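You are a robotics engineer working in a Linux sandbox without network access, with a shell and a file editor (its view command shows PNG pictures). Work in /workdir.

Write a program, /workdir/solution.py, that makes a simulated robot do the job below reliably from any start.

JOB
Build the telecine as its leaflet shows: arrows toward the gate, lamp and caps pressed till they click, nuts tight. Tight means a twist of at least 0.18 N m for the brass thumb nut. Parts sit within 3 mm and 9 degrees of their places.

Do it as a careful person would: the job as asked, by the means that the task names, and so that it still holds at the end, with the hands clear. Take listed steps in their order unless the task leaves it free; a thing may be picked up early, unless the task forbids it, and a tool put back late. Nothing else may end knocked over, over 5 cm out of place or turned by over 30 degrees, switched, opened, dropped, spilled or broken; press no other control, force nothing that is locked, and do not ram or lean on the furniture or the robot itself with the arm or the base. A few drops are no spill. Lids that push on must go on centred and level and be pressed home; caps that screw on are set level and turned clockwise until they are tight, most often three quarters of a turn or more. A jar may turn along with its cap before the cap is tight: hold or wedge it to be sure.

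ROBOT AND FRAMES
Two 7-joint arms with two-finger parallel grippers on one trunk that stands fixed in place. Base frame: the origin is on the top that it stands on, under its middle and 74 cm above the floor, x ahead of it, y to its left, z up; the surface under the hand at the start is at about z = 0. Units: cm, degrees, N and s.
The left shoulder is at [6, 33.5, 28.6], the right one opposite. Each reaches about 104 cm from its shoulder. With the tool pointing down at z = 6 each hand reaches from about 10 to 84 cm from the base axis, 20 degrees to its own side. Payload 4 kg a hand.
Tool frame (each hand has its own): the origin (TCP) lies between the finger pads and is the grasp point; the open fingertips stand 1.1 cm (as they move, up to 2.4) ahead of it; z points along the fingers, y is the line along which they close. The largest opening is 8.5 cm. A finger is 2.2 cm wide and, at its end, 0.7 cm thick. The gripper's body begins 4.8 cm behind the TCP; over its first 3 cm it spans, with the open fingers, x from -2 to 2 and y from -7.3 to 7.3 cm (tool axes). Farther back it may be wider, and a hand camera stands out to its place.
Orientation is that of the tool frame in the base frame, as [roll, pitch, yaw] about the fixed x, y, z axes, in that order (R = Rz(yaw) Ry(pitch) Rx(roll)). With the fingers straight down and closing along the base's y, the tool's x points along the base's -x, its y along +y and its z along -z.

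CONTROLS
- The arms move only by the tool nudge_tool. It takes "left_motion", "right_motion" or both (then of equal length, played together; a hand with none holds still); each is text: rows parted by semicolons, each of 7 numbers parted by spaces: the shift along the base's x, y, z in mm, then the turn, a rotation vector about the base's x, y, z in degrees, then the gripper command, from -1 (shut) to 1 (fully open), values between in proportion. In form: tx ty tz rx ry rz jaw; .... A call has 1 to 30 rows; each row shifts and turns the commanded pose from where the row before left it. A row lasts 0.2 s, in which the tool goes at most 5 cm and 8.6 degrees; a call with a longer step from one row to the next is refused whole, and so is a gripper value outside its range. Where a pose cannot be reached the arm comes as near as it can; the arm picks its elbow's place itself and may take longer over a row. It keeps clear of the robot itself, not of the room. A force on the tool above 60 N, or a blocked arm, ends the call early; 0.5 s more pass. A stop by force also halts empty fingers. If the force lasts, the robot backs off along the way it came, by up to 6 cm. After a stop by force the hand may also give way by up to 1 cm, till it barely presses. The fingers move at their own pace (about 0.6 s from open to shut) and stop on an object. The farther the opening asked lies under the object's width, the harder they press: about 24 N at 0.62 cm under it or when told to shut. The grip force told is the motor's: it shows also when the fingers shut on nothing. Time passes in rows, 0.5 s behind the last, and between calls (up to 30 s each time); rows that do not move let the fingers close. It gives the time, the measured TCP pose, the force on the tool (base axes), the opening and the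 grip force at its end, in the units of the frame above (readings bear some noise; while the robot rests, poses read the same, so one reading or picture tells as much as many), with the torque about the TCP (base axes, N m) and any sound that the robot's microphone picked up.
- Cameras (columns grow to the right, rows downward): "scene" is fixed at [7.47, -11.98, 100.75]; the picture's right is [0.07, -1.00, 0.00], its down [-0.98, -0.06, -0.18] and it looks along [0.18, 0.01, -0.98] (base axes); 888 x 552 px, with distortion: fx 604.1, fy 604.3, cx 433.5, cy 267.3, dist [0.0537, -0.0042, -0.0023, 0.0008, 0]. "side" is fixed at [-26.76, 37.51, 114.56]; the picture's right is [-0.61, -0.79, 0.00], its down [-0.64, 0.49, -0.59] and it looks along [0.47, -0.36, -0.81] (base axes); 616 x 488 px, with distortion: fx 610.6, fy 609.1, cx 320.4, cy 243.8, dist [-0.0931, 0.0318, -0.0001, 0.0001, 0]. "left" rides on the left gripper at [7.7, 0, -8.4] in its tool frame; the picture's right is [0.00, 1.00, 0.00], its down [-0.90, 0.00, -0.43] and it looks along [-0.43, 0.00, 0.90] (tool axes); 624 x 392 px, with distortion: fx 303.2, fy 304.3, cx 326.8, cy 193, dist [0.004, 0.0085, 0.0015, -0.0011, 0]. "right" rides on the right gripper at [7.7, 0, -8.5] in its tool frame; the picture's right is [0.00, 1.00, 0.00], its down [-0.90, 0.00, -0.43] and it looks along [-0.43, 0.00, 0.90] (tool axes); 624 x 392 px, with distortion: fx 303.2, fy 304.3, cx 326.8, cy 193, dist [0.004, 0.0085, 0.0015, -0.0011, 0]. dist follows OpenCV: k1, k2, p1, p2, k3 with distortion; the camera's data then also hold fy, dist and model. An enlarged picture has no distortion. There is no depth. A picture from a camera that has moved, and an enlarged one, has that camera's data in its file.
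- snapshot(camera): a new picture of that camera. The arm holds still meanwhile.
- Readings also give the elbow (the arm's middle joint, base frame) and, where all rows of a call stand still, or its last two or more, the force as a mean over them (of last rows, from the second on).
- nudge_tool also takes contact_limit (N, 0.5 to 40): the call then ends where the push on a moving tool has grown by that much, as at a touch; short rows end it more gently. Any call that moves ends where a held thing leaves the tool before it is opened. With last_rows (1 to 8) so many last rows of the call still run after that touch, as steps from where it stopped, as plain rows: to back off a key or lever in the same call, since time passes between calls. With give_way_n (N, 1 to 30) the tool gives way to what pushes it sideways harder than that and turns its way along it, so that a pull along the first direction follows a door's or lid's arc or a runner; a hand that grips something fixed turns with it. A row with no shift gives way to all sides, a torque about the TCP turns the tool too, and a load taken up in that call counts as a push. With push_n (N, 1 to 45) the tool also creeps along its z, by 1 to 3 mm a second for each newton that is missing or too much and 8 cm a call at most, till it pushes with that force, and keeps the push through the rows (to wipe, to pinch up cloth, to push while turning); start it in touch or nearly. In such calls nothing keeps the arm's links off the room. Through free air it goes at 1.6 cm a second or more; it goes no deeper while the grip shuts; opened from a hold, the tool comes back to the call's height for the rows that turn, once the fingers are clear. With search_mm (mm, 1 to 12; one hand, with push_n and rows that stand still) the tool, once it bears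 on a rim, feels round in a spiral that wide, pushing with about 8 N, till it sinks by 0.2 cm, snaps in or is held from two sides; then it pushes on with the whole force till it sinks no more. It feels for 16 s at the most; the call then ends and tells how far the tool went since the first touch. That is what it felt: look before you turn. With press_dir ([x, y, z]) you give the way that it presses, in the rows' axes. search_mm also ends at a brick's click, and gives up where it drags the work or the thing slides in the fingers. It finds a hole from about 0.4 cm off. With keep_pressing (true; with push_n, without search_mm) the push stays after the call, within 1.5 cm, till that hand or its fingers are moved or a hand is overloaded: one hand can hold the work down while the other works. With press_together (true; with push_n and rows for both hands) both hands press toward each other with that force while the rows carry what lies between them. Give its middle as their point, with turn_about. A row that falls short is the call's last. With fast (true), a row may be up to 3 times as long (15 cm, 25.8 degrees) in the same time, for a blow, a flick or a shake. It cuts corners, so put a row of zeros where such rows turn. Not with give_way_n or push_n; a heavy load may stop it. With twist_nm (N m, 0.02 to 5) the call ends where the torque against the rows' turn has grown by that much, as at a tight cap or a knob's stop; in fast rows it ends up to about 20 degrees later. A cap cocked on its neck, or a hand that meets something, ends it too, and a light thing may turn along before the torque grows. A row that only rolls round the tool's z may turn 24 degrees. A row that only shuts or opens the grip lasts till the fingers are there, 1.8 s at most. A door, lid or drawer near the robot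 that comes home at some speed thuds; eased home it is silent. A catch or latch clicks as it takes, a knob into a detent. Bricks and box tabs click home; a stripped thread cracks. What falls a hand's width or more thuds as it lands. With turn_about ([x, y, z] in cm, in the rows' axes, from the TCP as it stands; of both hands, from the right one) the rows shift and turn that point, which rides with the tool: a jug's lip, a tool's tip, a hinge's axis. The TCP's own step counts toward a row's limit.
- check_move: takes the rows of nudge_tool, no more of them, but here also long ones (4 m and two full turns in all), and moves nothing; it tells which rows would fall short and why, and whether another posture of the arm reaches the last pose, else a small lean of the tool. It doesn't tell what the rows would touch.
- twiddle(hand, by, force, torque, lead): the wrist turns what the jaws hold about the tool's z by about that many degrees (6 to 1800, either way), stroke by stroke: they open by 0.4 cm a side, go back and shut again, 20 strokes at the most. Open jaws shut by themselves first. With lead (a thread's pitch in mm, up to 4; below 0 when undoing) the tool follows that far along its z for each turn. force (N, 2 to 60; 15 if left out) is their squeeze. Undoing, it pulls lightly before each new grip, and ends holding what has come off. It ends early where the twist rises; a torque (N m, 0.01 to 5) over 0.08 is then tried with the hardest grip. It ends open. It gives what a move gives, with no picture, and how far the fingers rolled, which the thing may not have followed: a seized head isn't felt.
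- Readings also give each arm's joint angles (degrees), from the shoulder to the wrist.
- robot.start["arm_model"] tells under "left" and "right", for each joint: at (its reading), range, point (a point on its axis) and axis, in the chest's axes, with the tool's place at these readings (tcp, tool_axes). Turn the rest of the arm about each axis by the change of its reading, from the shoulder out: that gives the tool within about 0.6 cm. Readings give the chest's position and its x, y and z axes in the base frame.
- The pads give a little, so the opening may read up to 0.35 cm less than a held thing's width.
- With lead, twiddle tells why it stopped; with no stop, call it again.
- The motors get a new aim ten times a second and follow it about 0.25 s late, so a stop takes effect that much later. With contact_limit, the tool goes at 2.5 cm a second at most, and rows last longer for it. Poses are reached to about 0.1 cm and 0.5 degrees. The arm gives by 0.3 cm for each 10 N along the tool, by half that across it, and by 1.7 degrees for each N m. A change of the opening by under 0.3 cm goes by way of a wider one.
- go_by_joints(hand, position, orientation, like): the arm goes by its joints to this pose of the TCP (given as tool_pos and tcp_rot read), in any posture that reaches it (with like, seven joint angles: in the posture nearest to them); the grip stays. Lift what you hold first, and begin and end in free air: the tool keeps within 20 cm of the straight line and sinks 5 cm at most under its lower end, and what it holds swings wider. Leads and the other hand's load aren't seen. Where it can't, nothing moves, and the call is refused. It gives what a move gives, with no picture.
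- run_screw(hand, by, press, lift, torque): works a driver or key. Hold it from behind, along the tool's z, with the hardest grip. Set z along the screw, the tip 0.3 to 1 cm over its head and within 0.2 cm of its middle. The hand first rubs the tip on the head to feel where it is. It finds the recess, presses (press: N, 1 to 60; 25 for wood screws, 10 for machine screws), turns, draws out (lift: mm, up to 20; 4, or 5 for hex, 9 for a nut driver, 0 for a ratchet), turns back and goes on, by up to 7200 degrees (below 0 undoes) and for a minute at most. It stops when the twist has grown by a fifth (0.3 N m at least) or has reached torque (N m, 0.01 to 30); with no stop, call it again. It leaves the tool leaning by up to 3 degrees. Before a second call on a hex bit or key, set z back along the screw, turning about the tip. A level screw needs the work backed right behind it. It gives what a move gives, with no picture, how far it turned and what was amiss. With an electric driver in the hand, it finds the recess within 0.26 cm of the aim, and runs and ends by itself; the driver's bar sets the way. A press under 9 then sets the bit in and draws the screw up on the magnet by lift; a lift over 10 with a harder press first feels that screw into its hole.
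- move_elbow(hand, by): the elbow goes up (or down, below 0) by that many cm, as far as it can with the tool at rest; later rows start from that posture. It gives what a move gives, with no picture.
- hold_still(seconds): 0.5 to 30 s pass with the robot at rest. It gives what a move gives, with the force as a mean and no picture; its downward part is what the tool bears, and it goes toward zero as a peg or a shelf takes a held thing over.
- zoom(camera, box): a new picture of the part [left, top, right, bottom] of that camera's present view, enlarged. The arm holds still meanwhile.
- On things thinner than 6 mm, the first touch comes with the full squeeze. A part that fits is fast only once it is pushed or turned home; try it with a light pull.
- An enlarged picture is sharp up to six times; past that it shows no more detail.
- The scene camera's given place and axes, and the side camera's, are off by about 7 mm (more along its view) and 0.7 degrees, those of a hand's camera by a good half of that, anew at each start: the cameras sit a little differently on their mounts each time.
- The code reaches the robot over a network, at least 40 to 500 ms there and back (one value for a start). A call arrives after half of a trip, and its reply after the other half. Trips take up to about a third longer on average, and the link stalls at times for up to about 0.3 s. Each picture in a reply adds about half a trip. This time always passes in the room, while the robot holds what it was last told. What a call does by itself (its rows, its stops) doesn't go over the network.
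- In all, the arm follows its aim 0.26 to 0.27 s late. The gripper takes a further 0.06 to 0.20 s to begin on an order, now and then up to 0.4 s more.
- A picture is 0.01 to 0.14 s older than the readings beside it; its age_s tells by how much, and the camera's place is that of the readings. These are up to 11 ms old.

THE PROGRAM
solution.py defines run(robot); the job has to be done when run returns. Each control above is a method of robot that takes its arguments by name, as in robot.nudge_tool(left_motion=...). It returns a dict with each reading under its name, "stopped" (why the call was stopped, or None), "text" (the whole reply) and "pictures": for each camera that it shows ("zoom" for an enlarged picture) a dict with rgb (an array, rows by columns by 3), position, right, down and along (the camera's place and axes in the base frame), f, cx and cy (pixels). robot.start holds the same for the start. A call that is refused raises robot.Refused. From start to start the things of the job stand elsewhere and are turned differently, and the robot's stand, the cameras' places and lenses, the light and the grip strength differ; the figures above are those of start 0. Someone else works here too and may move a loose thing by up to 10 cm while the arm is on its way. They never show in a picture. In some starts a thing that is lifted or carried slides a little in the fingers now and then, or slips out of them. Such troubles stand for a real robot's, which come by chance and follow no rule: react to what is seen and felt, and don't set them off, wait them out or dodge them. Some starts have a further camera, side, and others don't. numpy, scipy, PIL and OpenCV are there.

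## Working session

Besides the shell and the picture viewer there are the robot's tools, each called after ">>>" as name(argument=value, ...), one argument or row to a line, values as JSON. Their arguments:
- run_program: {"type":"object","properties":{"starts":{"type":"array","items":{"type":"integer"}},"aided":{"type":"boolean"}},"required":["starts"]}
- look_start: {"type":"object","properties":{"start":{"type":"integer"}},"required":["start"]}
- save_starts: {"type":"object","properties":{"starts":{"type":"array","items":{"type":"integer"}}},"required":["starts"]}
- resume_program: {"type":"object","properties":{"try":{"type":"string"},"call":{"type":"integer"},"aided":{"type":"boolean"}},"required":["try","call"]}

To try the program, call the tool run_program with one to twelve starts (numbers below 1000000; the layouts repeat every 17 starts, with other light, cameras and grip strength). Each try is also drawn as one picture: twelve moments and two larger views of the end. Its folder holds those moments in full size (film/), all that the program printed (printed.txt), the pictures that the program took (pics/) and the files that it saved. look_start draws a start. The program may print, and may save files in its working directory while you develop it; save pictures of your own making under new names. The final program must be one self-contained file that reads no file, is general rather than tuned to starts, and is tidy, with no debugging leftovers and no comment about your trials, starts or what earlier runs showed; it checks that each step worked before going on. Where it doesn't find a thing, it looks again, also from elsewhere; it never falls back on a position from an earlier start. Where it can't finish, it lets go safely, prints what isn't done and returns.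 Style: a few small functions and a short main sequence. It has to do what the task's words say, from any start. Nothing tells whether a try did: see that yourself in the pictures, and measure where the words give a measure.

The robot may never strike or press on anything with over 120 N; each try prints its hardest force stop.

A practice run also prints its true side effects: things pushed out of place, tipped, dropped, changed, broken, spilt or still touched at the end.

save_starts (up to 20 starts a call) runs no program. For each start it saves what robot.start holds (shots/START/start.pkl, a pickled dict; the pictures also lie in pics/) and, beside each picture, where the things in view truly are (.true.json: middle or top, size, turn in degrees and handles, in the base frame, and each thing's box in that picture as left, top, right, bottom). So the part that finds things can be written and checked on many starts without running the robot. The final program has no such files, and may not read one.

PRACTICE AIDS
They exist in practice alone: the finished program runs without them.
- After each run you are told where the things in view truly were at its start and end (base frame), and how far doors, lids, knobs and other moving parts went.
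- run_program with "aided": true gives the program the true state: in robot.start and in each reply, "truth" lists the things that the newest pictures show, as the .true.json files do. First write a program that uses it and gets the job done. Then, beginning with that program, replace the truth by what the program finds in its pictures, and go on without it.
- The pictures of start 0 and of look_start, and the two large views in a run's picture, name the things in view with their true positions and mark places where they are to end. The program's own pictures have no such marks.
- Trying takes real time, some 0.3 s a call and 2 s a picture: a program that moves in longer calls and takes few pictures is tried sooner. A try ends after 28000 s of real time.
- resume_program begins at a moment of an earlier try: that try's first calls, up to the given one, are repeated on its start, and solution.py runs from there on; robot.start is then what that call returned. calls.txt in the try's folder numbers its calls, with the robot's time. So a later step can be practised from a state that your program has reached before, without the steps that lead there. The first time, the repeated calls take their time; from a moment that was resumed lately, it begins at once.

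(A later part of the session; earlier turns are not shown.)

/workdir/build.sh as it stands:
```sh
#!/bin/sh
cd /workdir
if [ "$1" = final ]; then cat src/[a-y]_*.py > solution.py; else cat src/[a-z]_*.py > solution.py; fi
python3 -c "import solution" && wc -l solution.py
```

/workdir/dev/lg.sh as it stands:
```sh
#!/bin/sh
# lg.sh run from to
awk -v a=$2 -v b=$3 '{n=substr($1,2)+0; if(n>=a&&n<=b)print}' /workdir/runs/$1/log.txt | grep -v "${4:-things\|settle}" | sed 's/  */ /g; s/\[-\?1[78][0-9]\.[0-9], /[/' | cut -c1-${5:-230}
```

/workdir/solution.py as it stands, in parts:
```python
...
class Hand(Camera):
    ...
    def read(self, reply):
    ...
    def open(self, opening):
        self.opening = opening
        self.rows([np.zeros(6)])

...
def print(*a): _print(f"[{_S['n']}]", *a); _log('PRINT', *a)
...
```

>>> run_program(
  starts=[0,2,3,5,6,8,10,12,14,16],
  aided=true,
)

```text
start 0: the program ran to its end; ended at 1105 s after 478 calls; force stops 0; side effects: none; picture: runs/028_start0/film.png
truly, at the start (base frame, cm): telecine base middle [31.5, -13.0, 4.1], turned -90.0 degrees; white guide roller middle [30.8, 21.0, 1.2], turned -135.0 degrees; orange cleaning roller middle [45.6, -26.5, 1.2], turned -94.0 degrees; steel sprocket middle [46.9, 2.3, 1.2], turned -160.0 degrees; white guide roller middle [17.2, -1.4, 1.2], turned 52.0 degrees; orange cleaning roller middle [17.0, -33.9, 1.2], turned 113.0 degrees; steel sprocket middle [24.9, 8.4, 1.2], turned -80.0 degrees; red film gate middle [31.0, 8.7, 2.0], turned 158.0 degrees; green lens block middle [49.0, -19.1, 1.6], turned 53.0 degrees; black roller cap middle [20.3, -14.8, 0.8], turned 121.0 degrees; brass thumb nut middle [40.7, 5.9, 0.7], turned -91.0 degrees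; black roller cap middle [18.0, -26.8, 0.8], turned 2.0 degrees; brass thumb nut middle [49.4, 8.0, 0.7], turned -132.0 degrees; blue lamp block middle [38.2, -40.8, 1.6], turned 63.0 degrees; black trackball ring middle [42.0, 29.5, 0.9], turned 90.0 degrees; white trackball ring middle [33.0, 29.5, 0.9], turned 90.0 degrees
truly, at the end (base frame, cm): telecine base middle [31.5, -13.0, 4.1], turned -90.0 degrees; white guide roller middle [30.8, 21.0, 1.2], turned -135.0 degrees; orange cleaning roller middle [45.6, -26.5, 1.2], turned -94.0 degrees; steel sprocket middle [29.7, -6.7, 5.7], turned 89.0 degrees; white guide roller middle [17.2, -1.4, 1.2], turned 52.0 degrees; orange cleaning roller middle [17.0, -33.9, 1.2], turned 113.0 degrees; steel sprocket middle [29.7, -19.3, 5.7], turned -90.0 degrees; red film gate middle [31.0, 8.7, 2.0], turned 158.0 degrees; green lens block middle [49.0, -19.1, 1.6], turned 53.0 degrees; black roller cap middle [20.3, -14.8, 0.8], turned 121.0 degrees; brass thumb nut middle [29.7, -19.3, 7.6], turned -142.0 degrees; black roller cap middle [18.0, -26.8, 0.8], turned 2.0 degrees; brass thumb nut middle [29.7, -6.7, 7.6], turned 8.0 degrees; blue lamp block middle [38.2, -40.8, 1.6], turned 63.0 degrees; tripod pan bar middle [23.1, -81.1, 37.6], turned to 0.0 degrees (shut -30.0, open 30.0); tripod pan base middle [25.0, -85.0, 32.0], turned to 0.0 degrees (shut -90.0, open 90.0)
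truly, parts that move: tripod pan bar turns from -30 (shut) to 30 (open) degrees: 0 at the start, 0 to 0 on the way, 0 at the end; tripod pan base turns from -90 (shut) to 90 (open) degrees: 0 at the start, 0 to 0 on the way, 0 at the end
[36] Setback: the steel sprocket has slipped out.
[155] INJECT brass thumb nut [49.  7. 15.]
[156] Setback: the brass thumb nut has slipped out.
[185] Setback: the brass thumb nut has slipped out.
[311] INJECT brass thumb nut [19.  9. 15.]
[312] Setback: the brass thumb nut has slipped out.
[337] INJECT brass thumb nut [19.  9. 15.]
[338] Setback: the brass thumb nut has slipped out.
[478] The telecine is built.
[478] END t 1105.3 wall 1881 cpu 99

start 2: the program ran to its end; ended at 702 s after 286 calls; force stops 0; side effects: none; picture: runs/028_start2/film.png
truly, at the start (base frame, cm): telecine base middle [31.0, -17.5, 4.1], turned -90.0 degrees; white guide roller middle [34.2, 22.0, 1.2], turned -76.0 degrees; orange cleaning roller middle [18.7, -39.3, 1.2], turned 176.0 degrees; steel sprocket middle [37.6, 0.3, 1.2], turned 116.0 degrees; white guide roller middle [31.7, 6.4, 1.2], turned -77.0 degrees; orange cleaning roller middle [37.4, -41.3, 1.2], turned -170.0 degrees; steel sprocket middle [15.4, 0.8, 1.2], turned -122.0 degrees; red film gate middle [29.3, 15.4, 2.0], turned -41.0 degrees; green lens block middle [42.8, -39.7, 1.6], turned -107.0 degrees; black roller cap middle [16.5, -24.3, 0.8], turned -38.0 degrees; brass thumb nut middle [13.3, -8.8, 0.7], turned -110.0 degrees; black roller cap middle [17.4, -15.4, 0.8], turned 11.0 degrees; brass thumb nut middle [39.4, 11.8, 0.7], turned -66.0 degrees; blue lamp block middle [18.2, -30.4, 1.6], turned -87.0 degrees; telecine leaflet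 middle [61.0, -17.3, 13.3], turned -81.0 degrees; black trackball ring middle [42.0, 29.5, 0.9], turned 90.0 degrees
truly, at the end (base frame, cm): telecine base middle [31.0, -17.6, 4.1], turned -90.0 degrees; white guide roller middle [34.2, 22.0, 1.2], turned -76.0 degrees; orange cleaning roller middle [18.7, -39.3, 1.2], turned 176.0 degrees; steel sprocket middle [29.2, -23.8, 5.7], turned 90.0 degrees; white guide roller middle [31.7, 6.4, 1.2], turned -77.0 degrees; orange cleaning roller middle [37.4, -41.3, 1.2], turned -170.0 degrees; steel sprocket middle [29.2, -11.3, 5.7], turned 179.0 degrees; red film gate middle [29.3, 15.4, 2.0], turned -41.0 degrees; green lens block middle [42.8, -39.7, 1.6], turned -107.0 degrees; black roller cap middle [16.5, -24.3, 0.8], turned -38.0 degrees; brass thumb nut middle [29.2, -11.3, 7.6], turned -157.0 degrees; black roller cap middle [17.4, -15.4, 0.8], turned 11.0 degrees; brass thumb nut middle [29.2, -23.9, 7.6], turned -102.0 degrees; blue lamp block middle [18.2, -30.4, 1.6], turned -87.0 degrees; tripod pan bar middle [23.1, -81.1, 37.6], turned to 0.0 degrees (shut -30.0, open 30.0); grading console case middle [31.5, 51.0, 2.3], turned -90.0 degrees
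truly, parts that move: tripod pan bar turns from -30 (shut) to 30 (open) degrees: 0 at the start, 0 to 0 on the way, 0 at the end
[99] INJECT brass thumb nut [14. -9. 15.]
[100] Setback: the brass thumb nut has slipped out.
[125] INJECT brass thumb nut [15. -9. 15.]
[126] Setback: the brass thumb nut has slipped out.
[151] INJECT brass thumb nut [15. -8. 15.]
[152] Setback: the brass thumb nut has slipped out.
[286] The telecine is built.
[286] END t 702.4 wall 1191 cpu 32

start 3: the program ran to its end; ended at 767 s after 310 calls; force stops 0; side effects: none; picture: runs/028_start3/film.png
truly, at the start (base frame, cm): telecine base middle [36.1, -16.6, 4.1], turned 89.0 degrees; white guide roller middle [24.6, 19.6, 1.2], turned -130.0 degrees; orange cleaning roller middle [24.5, -43.8, 1.2], turned 43.0 degrees; steel sprocket middle [20.4, 6.4, 1.2], turned 15.0 degrees; white guide roller middle [14.3, 15.6, 1.2], turned -48.0 degrees; orange cleaning roller middle [17.5, -21.1, 1.2], turned -5.0 degrees; steel sprocket middle [19.0, 1.0, 1.2], turned -100.0 degrees; red film gate middle [48.2, -2.8, 2.0], turned 108.0 degrees; green lens block middle [18.8, -46.7, 1.6], turned -5.0 degrees; black roller cap middle [35.2, -33.2, 0.8], turned 8.0 degrees; brass thumb nut middle [11.9, -9.6, 0.7], turned 52.0 degrees; black roller cap middle [20.7, -29.0, 0.8], turned 45.0 degrees; brass thumb nut middle [48.2, 10.7, 0.7], turned -137.0 degrees; blue lamp block middle [5.9, -43.5, 1.6], turned -174.0 degrees; telecine leaflet middle [62.8, -13.6, 13.3], turned -91.0 degrees; black trackball ring middle [42.0, 29.5, 0.9], turned 90.0 degrees
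truly, at the end (base frame, cm): telecine base middle [36.1, -16.6, 4.1], turned 89.0 degrees; white guide roller middle [24.6, 19.6, 1.2], turned -130.0 degrees; orange cleaning roller middle [24.5, -43.8, 1.2], turned 43.0 degrees; steel sprocket middle [38.1, -10.4, 5.7], turned -1.0 degrees; white guide roller middle [14.3, 15.6, 1.2], turned -48.0 degrees; orange cleaning roller middle [17.5, -21.1, 1.2], turned -5.0 degrees; steel sprocket middle [37.7, -23.0, 5.7], turned 179.0 degrees; red film gate middle [48.2, -2.8, 2.0], turned 108.0 degrees; green lens block middle [18.8, -46.7, 1.6], turned -5.0 degrees; black roller cap middle [35.2, -33.2, 0.8], turned 8.0 degrees; brass thumb nut middle [38.1, -10.4, 7.6], turned 0.0 degrees; black roller cap middle [20.7, -29.0, 0.8], turned 45.0 degrees; brass thumb nut middle [37.8, -23.0, 7.6], turned 156.0 degrees; blue lamp block middle [5.9, -43.5, 1.6], turned -174.0 degrees; tripod pan bar middle [23.1, -81.2, 37.6], turned to 0.0 degrees (shut -30.0, open 30.0); grading console case middle [31.5, 51.0, 2.3], turned -90.0 degrees
truly, parts that move: tripod pan bar turns from -30 (shut) to 30 (open) degrees: 0 at the start, 0 to 0 on the way, 0 at the end
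[103] Setback: row 1 steps farther than a row can; nothing moved.
[120] INJECT brass thumb nut [ 13. -12.  15.]
[121] Setback: the brass thumb nut has slipped out.
[146] INJECT brass thumb nut [ 12. -10.  15.]
[147] Setback: the brass thumb nut has slipped out.
[250] Setback: the fingers missed the brass thumb nut.
[310] The telecine is built.
[310] END t 766.8 wall 1293 cpu 51

start 5: the program ran to its end; ended at 1073 s after 445 calls; force stops 0; side effects: none; picture: runs/028_start5/film.png
truly, at the start (base frame, cm): telecine base middle [37.3, -38.8, 4.1], turned 178.0 degrees; white guide roller middle [14.4, -27.8, 1.2], turned 25.0 degrees; orange cleaning roller middle [8.5, -42.6, 1.2], turned -168.0 degrees; steel sprocket middle [22.8, -20.0, 1.2], turned -157.0 degrees; white guide roller middle [28.7, -24.8, 1.2], turned 42.0 degrees; orange cleaning roller middle [9.3, -56.0, 1.2], turned 142.0 degrees; steel sprocket middle [12.4, -21.4, 1.2], turned -83.0 degrees; red film gate middle [40.9, 0.1, 2.0], turned -41.0 degrees; green lens block middle [29.5, -59.9, 1.6], turned -79.0 degrees; black roller cap middle [24.3, -65.3, 0.8], turned 160.0 degrees; brass thumb nut middle [42.7, -24.2, 0.7], turned 10.0 degrees; black roller cap middle [14.0, -41.9, 0.8], turned 68.0 degrees; brass thumb nut middle [48.7, -24.5, 0.7], turned -36.0 degrees; blue lamp block middle [47.2, -54.4, 1.6], turned 110.0 degrees; tripod pan bar middle [23.1, -101.2, 37.6], turned to 0.0 degrees (shut -30.0, open 30.0); black trackball ring middle [42.0, 9.5, 0.9], turned 90.0 degrees
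truly, at the end (base frame, cm): telecine base middle [37.2, -38.8, 4.1], turned 178.0 degrees; white guide roller middle [14.4, -27.8, 1.2], turned 25.0 degrees; orange cleaning roller middle [8.5, -42.6, 1.2], turned -168.0 degrees; steel sprocket middle [31.0, -36.9, 5.7], turned 179.0 degrees; white guide roller middle [28.7, -24.8, 1.2], turned 42.0 degrees; orange cleaning roller middle [9.3, -56.0, 1.2], turned 142.0 degrees; steel sprocket middle [43.6, -37.3, 5.7], turned -92.0 degrees; red film gate middle [40.9, 0.1, 2.0], turned -41.0 degrees; green lens block middle [29.5, -59.9, 1.6], turned -79.0 degrees; black roller cap middle [24.3, -65.3, 0.8], turned 160.0 degrees; brass thumb nut middle [43.6, -37.2, 7.6], turned 176.0 degrees; black roller cap middle [14.0, -41.9, 0.8], turned 68.0 degrees; brass thumb nut middle [31.0, -36.8, 7.6], turned -37.0 degrees; blue lamp block middle [47.2, -54.4, 1.6], turned 110.0 degrees; trackball middle [38.5, 52.0, 2.5], turned -90.0 degrees
truly, parts that move: tripod pan bar turns from -30 (shut) to 30 (open) degrees: 0 at the start, 0 to 0 on the way, 0 at the end
[155] INJECT brass thumb nut [ 42. -25.  15.]
[156] Setback: the brass thumb nut has slipped out.
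[241] INJECT brass thumb nut [ 46. -13.  15.]
[242] Setback: the brass thumb nut has slipped out.
[315] INJECT brass thumb nut [ 46. -14.  15.]
[316] Setback: the brass thumb nut has slipped out.
[445] The telecine is built.
[445] END t 1072.8 wall 1669 cpu 66

start 6: the program ran to its end; ended at 1158 s after 466 calls; force stops 0; side effects: none; picture: runs/028_start6/film.png
truly, at the start (base frame, cm): telecine base middle [20.2, 1.9, 4.1], turned -92.0 degrees; white guide roller middle [34.0, -3.2, 1.2], turned -174.0 degrees; orange cleaning roller middle [8.4, -23.0, 1.2], turned 56.0 degrees; steel sprocket middle [29.5, 26.5, 1.2], turned -81.0 degrees; white guide roller middle [33.8, 8.6, 1.2], turned -108.0 degrees; orange cleaning roller middle [15.7, -35.0, 1.2], turned 32.0 degrees; steel sprocket middle [25.9, -16.3, 1.2], turned 124.0 degrees; red film gate middle [22.4, 20.2, 2.0], turned -117.0 degrees; green lens block middle [16.0, -18.4, 1.6], turned 18.0 degrees; black roller cap middle [24.2, -22.3, 0.8], turned -4.0 degrees; brass thumb nut middle [5.5, 12.3, 0.7], turned 158.0 degrees; black roller cap middle [27.5, -28.4, 0.8], turned 122.0 degrees; brass thumb nut middle [34.6, 14.3, 0.7], turned 168.0 degrees; blue lamp block middle [38.2, -15.3, 1.6], turned 157.0 degrees; telecine leaflet middle [55.7, 8.3, 13.3], turned -90.0 degrees; black trackball ring middle [32.0, 39.5, 0.9], turned 90.0 degrees
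truly, at the end (base frame, cm): telecine base middle [20.1, 1.9, 4.1], turned -92.0 degrees; white guide roller middle [34.0, -3.2, 1.2], turned -174.0 degrees; orange cleaning roller middle [8.4, -23.0, 1.2], turned 56.0 degrees; steel sprocket middle [18.6, 8.3, 5.7], turned -95.0 degrees; white guide roller middle [33.8, 8.6, 1.2], turned -108.0 degrees; orange cleaning roller middle [15.7, -35.0, 1.2], turned 32.0 degrees; steel sprocket middle [18.1, -4.3, 5.7], turned 175.0 degrees; red film gate middle [22.4, 20.2, 2.0], turned -117.0 degrees; green lens block middle [16.0, -18.4, 1.6], turned 18.0 degrees; black roller cap middle [24.2, -22.3, 0.8], turned -4.0 degrees; brass thumb nut middle [18.1, -4.3, 7.6], turned -69.0 degrees; black roller cap middle [27.5, -28.4, 0.8], turned 122.0 degrees; brass thumb nut middle [18.6, 8.3, 7.6], turned -120.0 degrees; blue lamp block middle [38.2, -15.3, 1.6], turned 157.0 degrees; tripod pan bar middle [13.1, -71.2, 37.6], turned to 0.0 degrees (shut -30.0, open 30.0); grading console leaflet middle [52.8, 61.0, 13.3], turned -90.0 degrees
truly, parts that move: tripod pan bar turns from -30 (shut) to 30 (open) degrees: 0 at the start, 0 to 0 on the way, 0 at the end
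[103] INJECT brass thumb nut [36. 15. 15.]
[104] Setback: the brass thumb nut has slipped out.
[129] INJECT brass thumb nut [36. 17. 15.]
[130] Setback: the brass thumb nut has slipped out.
[208] Setback: the brass thumb nut has slipped out.
[233] INJECT brass thumb nut [37. 19. 15.]
[234] Setback: the brass thumb nut has slipped out.
[333] Setback: the brass thumb nut has slipped out.
[466] The telecine is built.
[466] END t 1157.9 wall 1824 cpu 129

start 8: the program ran to its end; ended at 873 s after 358 calls; force stops 0; side effects: none; picture: runs/028_start8/film.png
truly, at the start (base frame, cm): telecine base middle [15.9, -3.8, 4.1], turned -90.0 degrees; white guide roller middle [34.5, 11.4, 1.2], turned 136.0 degrees; orange cleaning roller middle [27.9, -20.0, 1.2], turned 78.0 degrees; steel sprocket middle [28.9, 32.1, 1.2], turned -52.0 degrees; white guide roller middle [35.7, 1.2, 1.2], turned -119.0 degrees; orange cleaning roller middle [25.0, -34.1, 1.2], turned -86.0 degrees; steel sprocket middle [17.7, 19.7, 1.2], turned 164.0 degrees; red film gate middle [33.7, 21.0, 2.0], turned -166.0 degrees; green lens block middle [45.4, -28.2, 1.6], turned -116.0 degrees; black roller cap middle [34.7, -4.9, 0.8], turned -122.0 degrees; brass thumb nut middle [29.0, -8.7, 0.7], turned -174.0 degrees; black roller cap middle [43.0, -0.1, 0.8], turned -135.0 degrees; brass thumb nut middle [49.0, 17.8, 0.7], turned 130.0 degrees; blue lamp block middle [38.0, -13.3, 1.6], turned -109.0 degrees; black trackball ring middle [42.0, 39.5, 0.9], turned 90.0 degrees; white trackball ring middle [33.0, 39.5, 0.9], turned 90.0 degrees
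truly, at the end (base frame, cm): telecine base middle [15.9, -3.8, 4.1], turned -90.0 degrees; white guide roller middle [34.5, 11.4, 1.2], turned 136.0 degrees; orange cleaning roller middle [27.9, -20.0, 1.2], turned 78.0 degrees; steel sprocket middle [14.0, 2.6, 5.7], turned -90.0 degrees; white guide roller middle [35.7, 1.2, 1.2], turned -119.0 degrees; orange cleaning roller middle [25.0, -34.1, 1.2], turned -86.0 degrees; steel sprocket middle [14.1, -10.0, 5.7], turned 90.0 degrees; red film gate middle [33.7, 21.0, 2.0], turned -166.0 degrees; green lens block middle [45.4, -28.2, 1.6], turned -116.0 degrees; black roller cap middle [34.7, -4.9, 0.8], turned -122.0 degrees; brass thumb nut middle [14.1, -10.1, 7.6], turned 143.0 degrees; black roller cap middle [43.0, -0.1, 0.8], turned -135.0 degrees; brass thumb nut middle [14.1, 2.5, 7.6], turned 169.0 degrees; blue lamp block middle [38.0, -13.3, 1.6], turned -109.0 degrees; tripod pan bar middle [23.1, -71.2, 37.6], turned to 0.0 degrees (shut -30.0, open 30.0); white trackball ring middle [33.0, 39.5, 0.9], turned 90.0 degrees
truly, parts that move: tripod pan bar turns from -30 (shut) to 30 (open) degrees: 0 at the start, 0 to 0 on the way, 0 at the end
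[114] INJECT brass thumb nut [50. 19. 15.]
[115] Setback: the brass thumb nut has slipped out.
[140] INJECT brass thumb nut [48. 19. 15.]
[141] Setback: the brass thumb nut has slipped out.
[212] INJECT brass thumb nut [43. 10. 15.]
[213] Setback: the brass thumb nut has slipped out.
[358] The telecine is built.
[358] END t 872.9 wall 1429 cpu 51

start 10: the program ran to its end; ended at 932 s after 344 calls; force stops 0; side effects: none; picture: runs/028_start10/film.png
truly, at the start (base frame, cm): telecine base middle [29.8, -13.0, 4.1], turned 92.0 degrees; white guide roller middle [46.4, -12.2, 1.2], turned -5.0 degrees; orange cleaning roller middle [44.1, -25.4, 1.2], turned 160.0 degrees; steel sprocket middle [9.1, -2.3, 1.2], turned 6.0 degrees; white guide roller middle [19.1, 10.4, 1.2], turned 97.0 degrees; orange cleaning roller middle [35.4, -45.1, 1.2], turned -140.0 degrees; steel sprocket middle [39.7, 6.0, 1.2], turned 111.0 degrees; red film gate middle [48.3, 6.1, 2.0], turned 2.0 degrees; green lens block middle [46.3, -30.7, 1.6], turned -179.0 degrees; black roller cap middle [38.3, -32.8, 0.8], turned -57.0 degrees; brass thumb nut middle [25.2, 8.1, 0.7], turned 167.0 degrees; brass thumb nut middle [9.5, -13.1, 0.7], turned 19.0 degrees; blue lamp block middle [33.3, -38.2, 1.6], turned -7.0 degrees; telecine leaflet middle [64.1, -11.9, 13.3], turned -87.0 degrees; tripod pan bar middle [23.1, -81.2, 37.6], turned to 0.0 degrees (shut -30.0, open 30.0); tripod pan base middle [25.0, -85.0, 32.0], turned to 0.0 degrees (shut -90.0, open 90.0)
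truly, at the end (base frame, cm): telecine base middle [29.8, -13.0, 4.1], turned 92.0 degrees; white guide roller middle [46.4, -12.2, 1.2], turned -5.0 degrees; orange cleaning roller middle [44.1, -25.4, 1.2], turned 160.0 degrees; steel sprocket middle [31.4, -6.6, 5.7], turned 2.0 degrees; white guide roller middle [19.1, 10.4, 1.2], turned 97.0 degrees; orange cleaning roller middle [35.4, -45.1, 1.2], turned -140.0 degrees; steel sprocket middle [31.8, -19.2, 5.7], turned 92.0 degrees; red film gate middle [48.3, 6.1, 2.0], turned 2.0 degrees; green lens block middle [46.3, -30.7, 1.6], turned -179.0 degrees; black roller cap middle [38.3, -32.8, 0.8], turned -57.0 degrees; brass thumb nut middle [31.4, -6.7, 7.6], turned 128.0 degrees; black roller cap middle [7.2, -43.8, 0.8], turned -167.0 degrees; brass thumb nut middle [31.8, -19.2, 7.6], turned 44.0 degrees; blue lamp block middle [33.3, -38.2, 1.6], turned -7.0 degrees; tripod pan bar middle [23.1, -81.2, 37.6], turned to 0.0 degrees (shut -30.0, open 30.0); tripod pan base middle [25.0, -85.0, 32.0], turned to 0.0 degrees (shut -90.0, open 90.0)
truly, parts that move: tripod pan bar turns from -30 (shut) to 30 (open) degrees: 0 at the start, 0 to 0 on the way, 0 at the end; tripod pan base turns from -90 (shut) to 90 (open) degrees: 0 at the start, 0 to 0 on the way, 0 at the end
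[110] INJECT brass thumb nut [  9. -12.  15.]
[111] Setback: the brass thumb nut has slipped out.
[147] INJECT brass thumb nut [ 12. -15.  15.]
[148] Setback: the brass thumb nut has slipped out.
[173] INJECT brass thumb nut [ 10. -12.  15.]
[174] Setback: the brass thumb nut has slipped out.
[271] Setback: the fingers missed the brass thumb nut.
[344] The telecine is built.
[344] END t 931.9 wall 1500 cpu 41

start 12: the program ran to its end; ended at 740 s after 358 calls; force stops 0; side effects: none; picture: runs/028_start12/film.png
truly, at the start (base frame, cm): telecine base middle [19.2, -55.5, 4.1], turned -21.0 degrees; white guide roller middle [38.2, -36.3, 1.2], turned 88.0 degrees; orange cleaning roller middle [21.8, -86.2, 1.2], turned -138.0 degrees; steel sprocket middle [29.8, -29.3, 1.2], turned -33.0 degrees; white guide roller middle [21.3, -33.5, 1.2], turned 11.0 degrees; orange cleaning roller middle [43.0, -82.7, 1.2], turned -12.0 degrees; steel sprocket middle [41.3, -43.5, 1.2], turned -118.0 degrees; red film gate middle [31.4, -38.6, 2.0], turned 105.0 degrees; green lens block middle [42.1, -54.1, 1.6], turned -176.0 degrees; black roller cap middle [36.9, -82.8, 0.8], turned -113.0 degrees; brass thumb nut middle [27.2, -34.6, 0.7], turned 9.0 degrees; black roller cap middle [44.8, -72.7, 0.8], turned -139.0 degrees; brass thumb nut middle [38.8, -28.0, 0.7], turned 121.0 degrees; blue lamp block middle [29.2, -89.8, 1.6], turned 109.0 degrees; grading console leaflet middle [62.9, 1.0, 13.3], turned -90.0 degrees; black trackball ring middle [42.0, -20.5, 0.9], turned 90.0 degrees
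truly, at the end (base frame, cm): telecine base middle [19.2, -55.5, 4.1], turned -21.0 degrees; white guide roller middle [38.2, -36.3, 1.2], turned 88.0 degrees; orange cleaning roller middle [21.8, -86.2, 1.2], turned -138.0 degrees; steel sprocket middle [24.5, -59.4, 5.7], turned -111.0 degrees; white guide roller middle [21.3, -33.5, 1.2], turned 11.0 degrees; orange cleaning roller middle [43.0, -82.7, 1.2], turned -12.0 degrees; steel sprocket middle [12.7, -55.0, 5.7], turned -21.0 degrees; red film gate middle [31.4, -38.6, 2.0], turned 105.0 degrees; green lens block middle [42.1, -54.1, 1.6], turned -176.0 degrees; black roller cap middle [36.9, -82.8, 0.8], turned -113.0 degrees; brass thumb nut middle [24.5, -59.4, 7.6], turned -63.0 degrees; black roller cap middle [44.8, -72.7, 0.8], turned -139.0 degrees; brass thumb nut middle [12.7, -55.0, 7.6], turned 2.0 degrees; blue lamp block middle [29.2, -89.8, 1.6], turned 109.0 degrees
[147] INJECT brass thumb nut [ 41. -29.  15.]
[148] Setback: the brass thumb nut has slipped out.
[173] INJECT brass thumb nut [ 40. -29.  15.]
[174] Setback: the brass thumb nut has slipped out.
[199] INJECT brass thumb nut [ 40. -29.  15.]
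[200] Setback: the brass thumb nut has slipped out.
[358] The telecine is built.
[358] END t 739.6 wall 1245 cpu 39

start 14: the program ran to its end; ended at 1060 s after 476 calls; force stops 0; side effects: none; picture: runs/028_start14/film.png
truly, at the start (base frame, cm): telecine base middle [25.5, -6.4, 4.1], turned -92.0 degrees; white guide roller middle [10.5, -11.4, 1.2], turned 154.0 degrees; orange cleaning roller middle [37.1, -38.5, 1.2], turned 120.0 degrees; steel sprocket middle [41.1, 5.0, 1.2], turned 157.0 degrees; white guide roller middle [42.9, -3.9, 1.2], turned 93.0 degrees; orange cleaning roller middle [17.0, -34.4, 1.2], turned 173.0 degrees; steel sprocket middle [10.5, 19.0, 1.2], turned -3.0 degrees; red film gate middle [16.8, 15.3, 2.0], turned 36.0 degrees; green lens block middle [39.4, -13.9, 1.6], turned 171.0 degrees; black roller cap middle [29.1, -28.3, 0.8], turned -40.0 degrees; brass thumb nut middle [38.8, 11.7, 0.7], turned 17.0 degrees; black roller cap middle [5.2, -22.4, 0.8], turned 58.0 degrees; brass thumb nut middle [29.3, 26.2, 0.7], turned -124.0 degrees; blue lamp block middle [24.7, -32.9, 1.6], turned -19.0 degrees; telecine leaflet middle [58.7, -9.3, 13.3], turned -90.0 degrees; black trackball ring middle [37.0, 34.5, 0.9], turned 90.0 degrees
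truly, at the end (base frame, cm): telecine base middle [25.6, -6.4, 4.1], turned -92.0 degrees; white guide roller middle [10.5, -11.4, 1.2], turned 154.0 degrees; orange cleaning roller middle [37.1, -38.5, 1.2], turned 120.0 degrees; steel sprocket middle [23.6, -12.7, 5.7], turned 88.0 degrees; white guide roller middle [42.9, -3.9, 1.2], turned 93.0 degrees; orange cleaning roller middle [17.0, -34.4, 1.2], turned 173.0 degrees; steel sprocket middle [23.9, -0.1, 5.7], turned -4.0 degrees; red film gate middle [16.8, 15.3, 2.0], turned 36.0 degrees; green lens block middle [39.4, -13.9, 1.6], turned 171.0 degrees; black roller cap middle [29.1, -28.3, 0.8], turned -40.0 degrees; brass thumb nut middle [23.6, -12.6, 7.6], turned -43.0 degrees; black roller cap middle [5.2, -22.4, 0.8], turned 58.0 degrees; brass thumb nut middle [23.9, -0.1, 7.6], turned -138.0 degrees; blue lamp block middle [24.7, -32.9, 1.6], turned -19.0 degrees; tripod pan bar middle [18.1, -76.1, 37.6], turned to 0.0 degrees (shut -30.0, open 30.0); tripod pan base middle [20.0, -80.0, 32.0], turned to 0.0 degrees (shut -90.0, open 90.0)
truly, parts that move: tripod pan bar turns from -30 (shut) to 30 (open) degrees: 0 at the start, 0 to 0 on the way, 0 at the end; tripod pan base turns from -90 (shut) to 90 (open) degrees: 0 at the start, 0 to 0 on the way, 0 at the end
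[36] Setback: the fingers missed the steel sprocket.
[108] Setback: the steel sprocket has slipped out.
[168] INJECT brass thumb nut [32. 25. 15.]
[169] Setback: the brass thumb nut has slipped out.
[194] INJECT brass thumb nut [32. 25. 15.]
[195] Setback: the brass thumb nut has slipped out.
[220] INJECT brass thumb nut [31. 28. 15.]
[221] Setback: the brass thumb nut has slipped out.
[476] The telecine is built.
[476] END t 1060.4 wall 1676 cpu 67

start 16: the program ran to its end; ended at 1048 s after 404 calls; force stops 0; side effects: none; picture: runs/028_start16/film.png
truly, at the start (base frame, cm): telecine base middle [31.5, -3.0, 4.1], turned -90.0 degrees; white guide roller middle [44.9, 11.0, 1.2], turned 48.0 degrees; orange cleaning roller middle [44.5, -17.5, 1.2], turned 46.0 degrees; steel sprocket middle [11.5, -2.2, 1.2], turned -77.0 degrees; white guide roller middle [17.1, 17.1, 1.2], turned -11.0 degrees; orange cleaning roller middle [18.8, -14.9, 1.2], turned -178.0 degrees; steel sprocket middle [18.0, -5.1, 1.2], turned -124.0 degrees; red film gate middle [47.0, -8.8, 2.0], turned 15.0 degrees; green lens block middle [39.7, -29.3, 1.6], turned -165.0 degrees; black roller cap middle [31.5, -30.1, 0.8], turned -80.0 degrees; brass thumb nut middle [42.6, 26.2, 0.7], turned 34.0 degrees; black roller cap middle [39.3, -23.9, 0.8], turned 154.0 degrees; brass thumb nut middle [26.3, 14.2, 0.7], turned 69.0 degrees; blue lamp block middle [20.7, -20.7, 1.6], turned 142.0 degrees; telecine leaflet middle [63.4, -8.8, 13.3], turned -96.0 degrees; black trackball ring middle [42.0, 39.5, 0.9], turned 90.0 degrees
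truly, at the end (base frame, cm): telecine base middle [31.5, -3.0, 4.1], turned -90.0 degrees; white guide roller middle [44.9, 11.0, 1.2], turned 48.0 degrees; orange cleaning roller middle [44.5, -17.5, 1.2], turned 46.0 degrees; steel sprocket middle [29.7, 3.3, 5.7], turned -90.0 degrees; white guide roller middle [17.1, 17.1, 1.2], turned -11.0 degrees; orange cleaning roller middle [18.8, -14.9, 1.2], turned -178.0 degrees; steel sprocket middle [29.7, -9.3, 5.7], turned -180.0 degrees; red film gate middle [47.0, -8.8, 2.0], turned 15.0 degrees; green lens block middle [39.7, -29.3, 1.6], turned -165.0 degrees; black roller cap middle [31.5, -30.1, 0.8], turned -80.0 degrees; brass thumb nut middle [29.7, -9.3, 7.6], turned -46.0 degrees; black roller cap middle [39.3, -23.9, 0.8], turned 154.0 degrees; brass thumb nut middle [29.7, 3.3, 7.6], turned -161.0 degrees; blue lamp block middle [20.7, -20.7, 1.6], turned 142.0 degrees; tripod pan bar middle [23.1, -71.1, 37.6], turned to 0.0 degrees (shut -30.0, open 30.0); white trackball ring middle [33.0, 39.5, 0.9], turned 90.0 degrees
truly, parts that move: tripod pan bar turns from -30 (shut) to 30 (open) degrees: 0 at the start, 0 to 0 on the way, 0 at the end
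[100] INJECT brass thumb nut [28. 16. 15.]
[101] Setback: the brass thumb nut has slipped out.
[187] INJECT brass thumb nut [47. -1. 15.]
[188] Setback: the brass thumb nut has slipped out.
[263] INJECT brass thumb nut [14. -6. 15.]
[264] Setback: the brass thumb nut has slipped out.
[404] The telecine is built.
[404] END t 1047.5 wall 1636 cpu 80
```

```bash
cd /workdir; sh dev/lg.sh 028_start3 97 105 things; for r in runs/028_*; do echo $r; grep -h "GRIP brass\|PRINT" $r/log.txt | sed 's/brass thumb nut//; s/PRINT//; s/Setback: the//; s/  */ /g; s/^\[\([0-9]*\) [0-9]*\]/\1/; s/GRIP up//; s/bite//' | grep -v "END\|built" | tr '\n' '|' | sed 's/INJECT[^|]*|[^|]*|/INJ|/g'; echo; done
```

```text
[97 146] fit pick_up brass thumb nut 13.2 0.96 [48.13 10.75 0.7 ] y6.6 t0.0 up [0. 0. 1.] d [ 0.03 0.01 0. 0. 0. -2.67]
[98 152] . r pick_up/move [48.17, 10.65, 2.69] [0.2, 111.5] F [0.1, -0.4, 0.0] w 3.7 0.1 
[99 153] . r pick_up/open [48.21, 10.68, 2.71] [0.2, 111.5] F [-0.1, 0.0, -0.8] w 2.55 34.8 
[101 153] fit pick_up brass thumb nut 13.4 0.95 [48.16 10.73 0.7 ] y2.2 t0.0 up [0. 0. 1.] d [-0.01 -0.04 0. 0. 0. -4.43]
[102 156] . r pick_up/move [48.06, 10.68, 14.98] [0.1, 111.5] F [0.0, -0.1, -0.9] w 2.55 35.3 
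[103 156] REFUSED nudge_tool {'right_motion': '-2.3407 -1.0595 0.0000 -4.9417 -6.0000 4.1461 -0.0471; -2.3407 -1.0595 0.0000 -4.9417 -6.0000 4.1461 -0.0471'} row 1 steps farther than a row can; nothing moved
[103 156] PRINT Setback: row 1 steps farther than a row can; nothing moved.
[105 160] . r swing/swing [11.78, -9.46, 14.97] [-0.2, 90.3] F [0.8, -0.3, 0.5] w 2.55 35.1 q[ 73. 6. -3. 135. 0. 39. 14.]
runs/028_start0
36 steel sprocket has slipped out.|144  [0. 0. 1.]  1.02|155 INJ|170  [ 0. 0. -1.]  0.35|185 has slipped out.|237  [ 0. 0. -1.]  0.49|265  [0. 1. 0.]  0.61|300  [0. 0. 1.]  1.02|311 INJ|326  [0. 0. 1.]  1.02|337 INJ|352  [0. 0. 1.]  1.02|417  [0. 0. 1.]  1.02|
runs/028_start10
99  [0. 0. 1.]  0.84|110 INJ|125  [0. 0. 1.]  1.02|147 INJ|162  [0. 0. 1.]  1.02|173 INJ|188  [0. 0. 1.]  1.02|263  [0. 0. 1.]  1.02|271 fingers missed the .|282  [0. 0. 1.]  1.02|
runs/028_start12
136  [0. 0. 1.]  1.02|147 INJ|162  [0. 0. 1.]  1.02|173 INJ|188  [0. 0. 1.]  1.02|199 INJ|214  [0. 0. 1.]  1.02|283  [0. 0. 1.]  0.84|
runs/028_start14
36 fingers missed the steel sprocket.|108 steel sprocket has slipped out.|157  [0. 0. 1.]  0.84|168 INJ|183  [0. 0. 1.]  1.02|194 INJ|209  [0. 0. 1.]  1.02|220 INJ|235  [ 0. 0. -1.]  0.38|265  [0. 1. 0.]  0.68|294  [0. 0. 1.]  1.02|386  [0. 0. 1.]  1.02|
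runs/028_start16
89  [0. 0. 1.]  1.02|100 INJ|115  [ 0. 0. -1.]  0.35|140  [0. 1. 0.]  0.63|176  [0. 0. 1.]  1.02|187 INJ|203  [ 0. 0. -1.]  0.35|227  [0. 1. 0.]  0.61|252  [0. 0. 1.]  1.02|263 INJ|278  [0. 0. 1.]  1.02|340  [0. 0. 1.]  1.02|
runs/028_start2
88  [0. 0. 1.]  1.02|99 INJ|114  [0. 0. 1.]  1.02|125 INJ|140  [0. 0. 1.]  1.02|151 INJ|166  [0. 0. 1.]  1.02|225  [0. 0. 1.]  1.02|
runs/028_start3
92  [0. 0. 1.]  1.02|103 Setback: row 1 steps farther than a row can; nothing moved.|109  [0. 0. 1.]  0.84|120 INJ|135  [0. 0. 1.]  0.84|146 INJ|161  [0. 0. 1.]  0.84|218  [0. 1. 0.]  0.63|242  [0. 0. 1.]  1.02|250 fingers missed the .|262  [0. 0. 1.]  1.02|
runs/028_start5
139  [0. 0. 1.]  1.02|155 INJ|173  [0. 1. 0.]  0.76|207  [0. 1. 0.]  0.61|230  [0. 0. 1.]  1.02|241 INJ|257  [ 0. 0. -1.]  0.49|281  [0. 1. 0.]  0.61|304  [0. 0. 1.]  1.02|315 INJ|330  [0. 0. 1.]  1.02|393  [0. 0. 1.]  1.02|
runs/028_start6
92  [0. 0. 1.]  1.02|103 INJ|118  [0. 0. 1.]  1.02|129 INJ|156  [ 0. 0. -1.]  0.40|194  [0. 1. 0.]  0.68|208 has slipped out.|222  [0. 0. 1.]  1.02|233 INJ|248  [0. 0. 1.]  1.02|321  [0. 0. 1.]  1.02|333 has slipped out.|347  [ 0. 0. -1.]  0.49|375  [0. 1. 0.]  0.63|401  [0. 0. 1.]  1.02|
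runs/028_start8
103  [0. 0. 1.]  1.02|114 INJ|129  [0. 0. 1.]  1.02|140 INJ|155  [ 0. 0. -1.]  0.40|178  [0. 1. 0.]  0.68|201  [0. 0. 1.]  1.02|212 INJ|227  [0. 0. 1.]  1.02|294  [0. 0. 1.]  1.02|
```

```bash
cd /workdir && sh dev/lg.sh 028_start10 263 283 'things\|settle\|fit i\|fit b' 150 | grep "SEEN\|pick_up"; sh dev/lg.sh 028_start3 242 263 'things\|settle\|fit i\|fit b' 150 | grep "SEEN\|pick_up"; ./build.sh final; awk 'length>120' solution.py; python3 -m pyflakes solution.py 2>&1 | head; python3 - <<'EOF'
import ast,re,collections
s=open('/workdir/solution.py').read()
t=ast.parse(s)
names=[n.name for n in ast.walk(t) if isinstance(n,(ast.FunctionDef,ast.ClassDef))]
names+=[x.id for n in ast.walk(t) if isinstance(n,ast.Assign) for tg in n.targets for x in ast.walk(tg) if isinstance(x,ast.Name)]
names+=[x.attr for n in ast.walk(t) if isinstance(n,ast.Assign) for tg in n.targets for x in ast.walk(tg) if isinstance(x,ast.Attribute)]
names+=[a.asname or a.name for n in ast.walk(t) if isinstance(n,(ast.Import,ast.ImportFrom)) for a in n.names]
print([n for n in set(names) if len(re.findall(r'\b'+n+r'\b',s))<2])
EOF
```

```text
[263 625] SEEN brass thumb nut [25.4 8.14 1.4 ] -> [25.26 8.12 0.7 ] y9.9 t0.0 [0. 0. 1.] 13.5 0.97 TRUE ([25.2, 8.1, 0.7], 167.0, 0)
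[268 631] fit pick_up brass thumb nut 13.2 0.97 [25.27 8.1 0.7 ] y8.3 t0.0 up [0. 0. 1.] d [ 0.01 -0.01 0. 0. 0. -1.62]
[269 639] . r pick_up/move [25.4, 8.09, 2.71] [0.1, -6.8] F [-0.4, -0.3, 0.8] w 3.65 0.1 
[270 641] . r pick_up/open [25.39, 8.08, 2.73] [0.1, -6.8] F [-0.2, -0.5, -0.1] w 0.0 24.9 
[271 643] . r pick_up/open [25.4, 8.08, 2.73] [0.1, -6.8] F [0.7, 0.4, 0.5] w 3.61 0.0 
[282 661] SEEN brass thumb nut [27.89 15.06 1.4 ] -> [27.79 15.16 0.7 ] y13.6 t0.0 [0. 0. 1.] 13.6 0.97 TRUE ([27.8, 15.1, 0.7], 166.0, 0)
[242 502] SEEN brass thumb nut [36.53 5.2 1.4 ] -> [36.48 5.06 0.7 ] y-4.1 t0.0 [0. 0. 1.] 12.7 0.94 TRUE ([36.5, 5.1, 0.7], 14.0, 0)
[247 505] fit pick_up brass thumb nut 13.0 0.97 [36.48 5.13 0.7 ] y-15.3 t0.0 up [0. 0. 1.] d [ 0.01 0.07 0. 0. 0. -11.18]
[248 511] . r pick_up/move [36.48, 5.14, 2.72] [0.1, 59.9] F [-1.0, -1.2, 0.2] w 3.57 0.0 
[249 512] . r pick_up/open [36.48, 5.14, 2.74] [0.0, 59.9] F [0.1, 0.1, -0.4] w 0.01 28.1 
[250 514] . r pick_up/open [36.48, 5.14, 2.73] [0.0, 59.9] F [0.0, 1.2, 0.2] w 3.61 0.1 
[262 530] SEEN brass thumb nut [45.11 2.76 1.4 ] -> [45.09 2.89 0.7 ] y-6.3 t0.0 [0. 0. 1.] 12.8 0.96 TRUE ([45.1, 2.8, 0.7], 19.0, 0)
1479 solution.py
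python3.13: No module named pyflakes
['__post_init__', 'run']
```

```bash
cd /workdir && cp solution.py /tmp/sol_029.py; rm -rf src_029; cp -r src src_029
```

```text
(no output)
```

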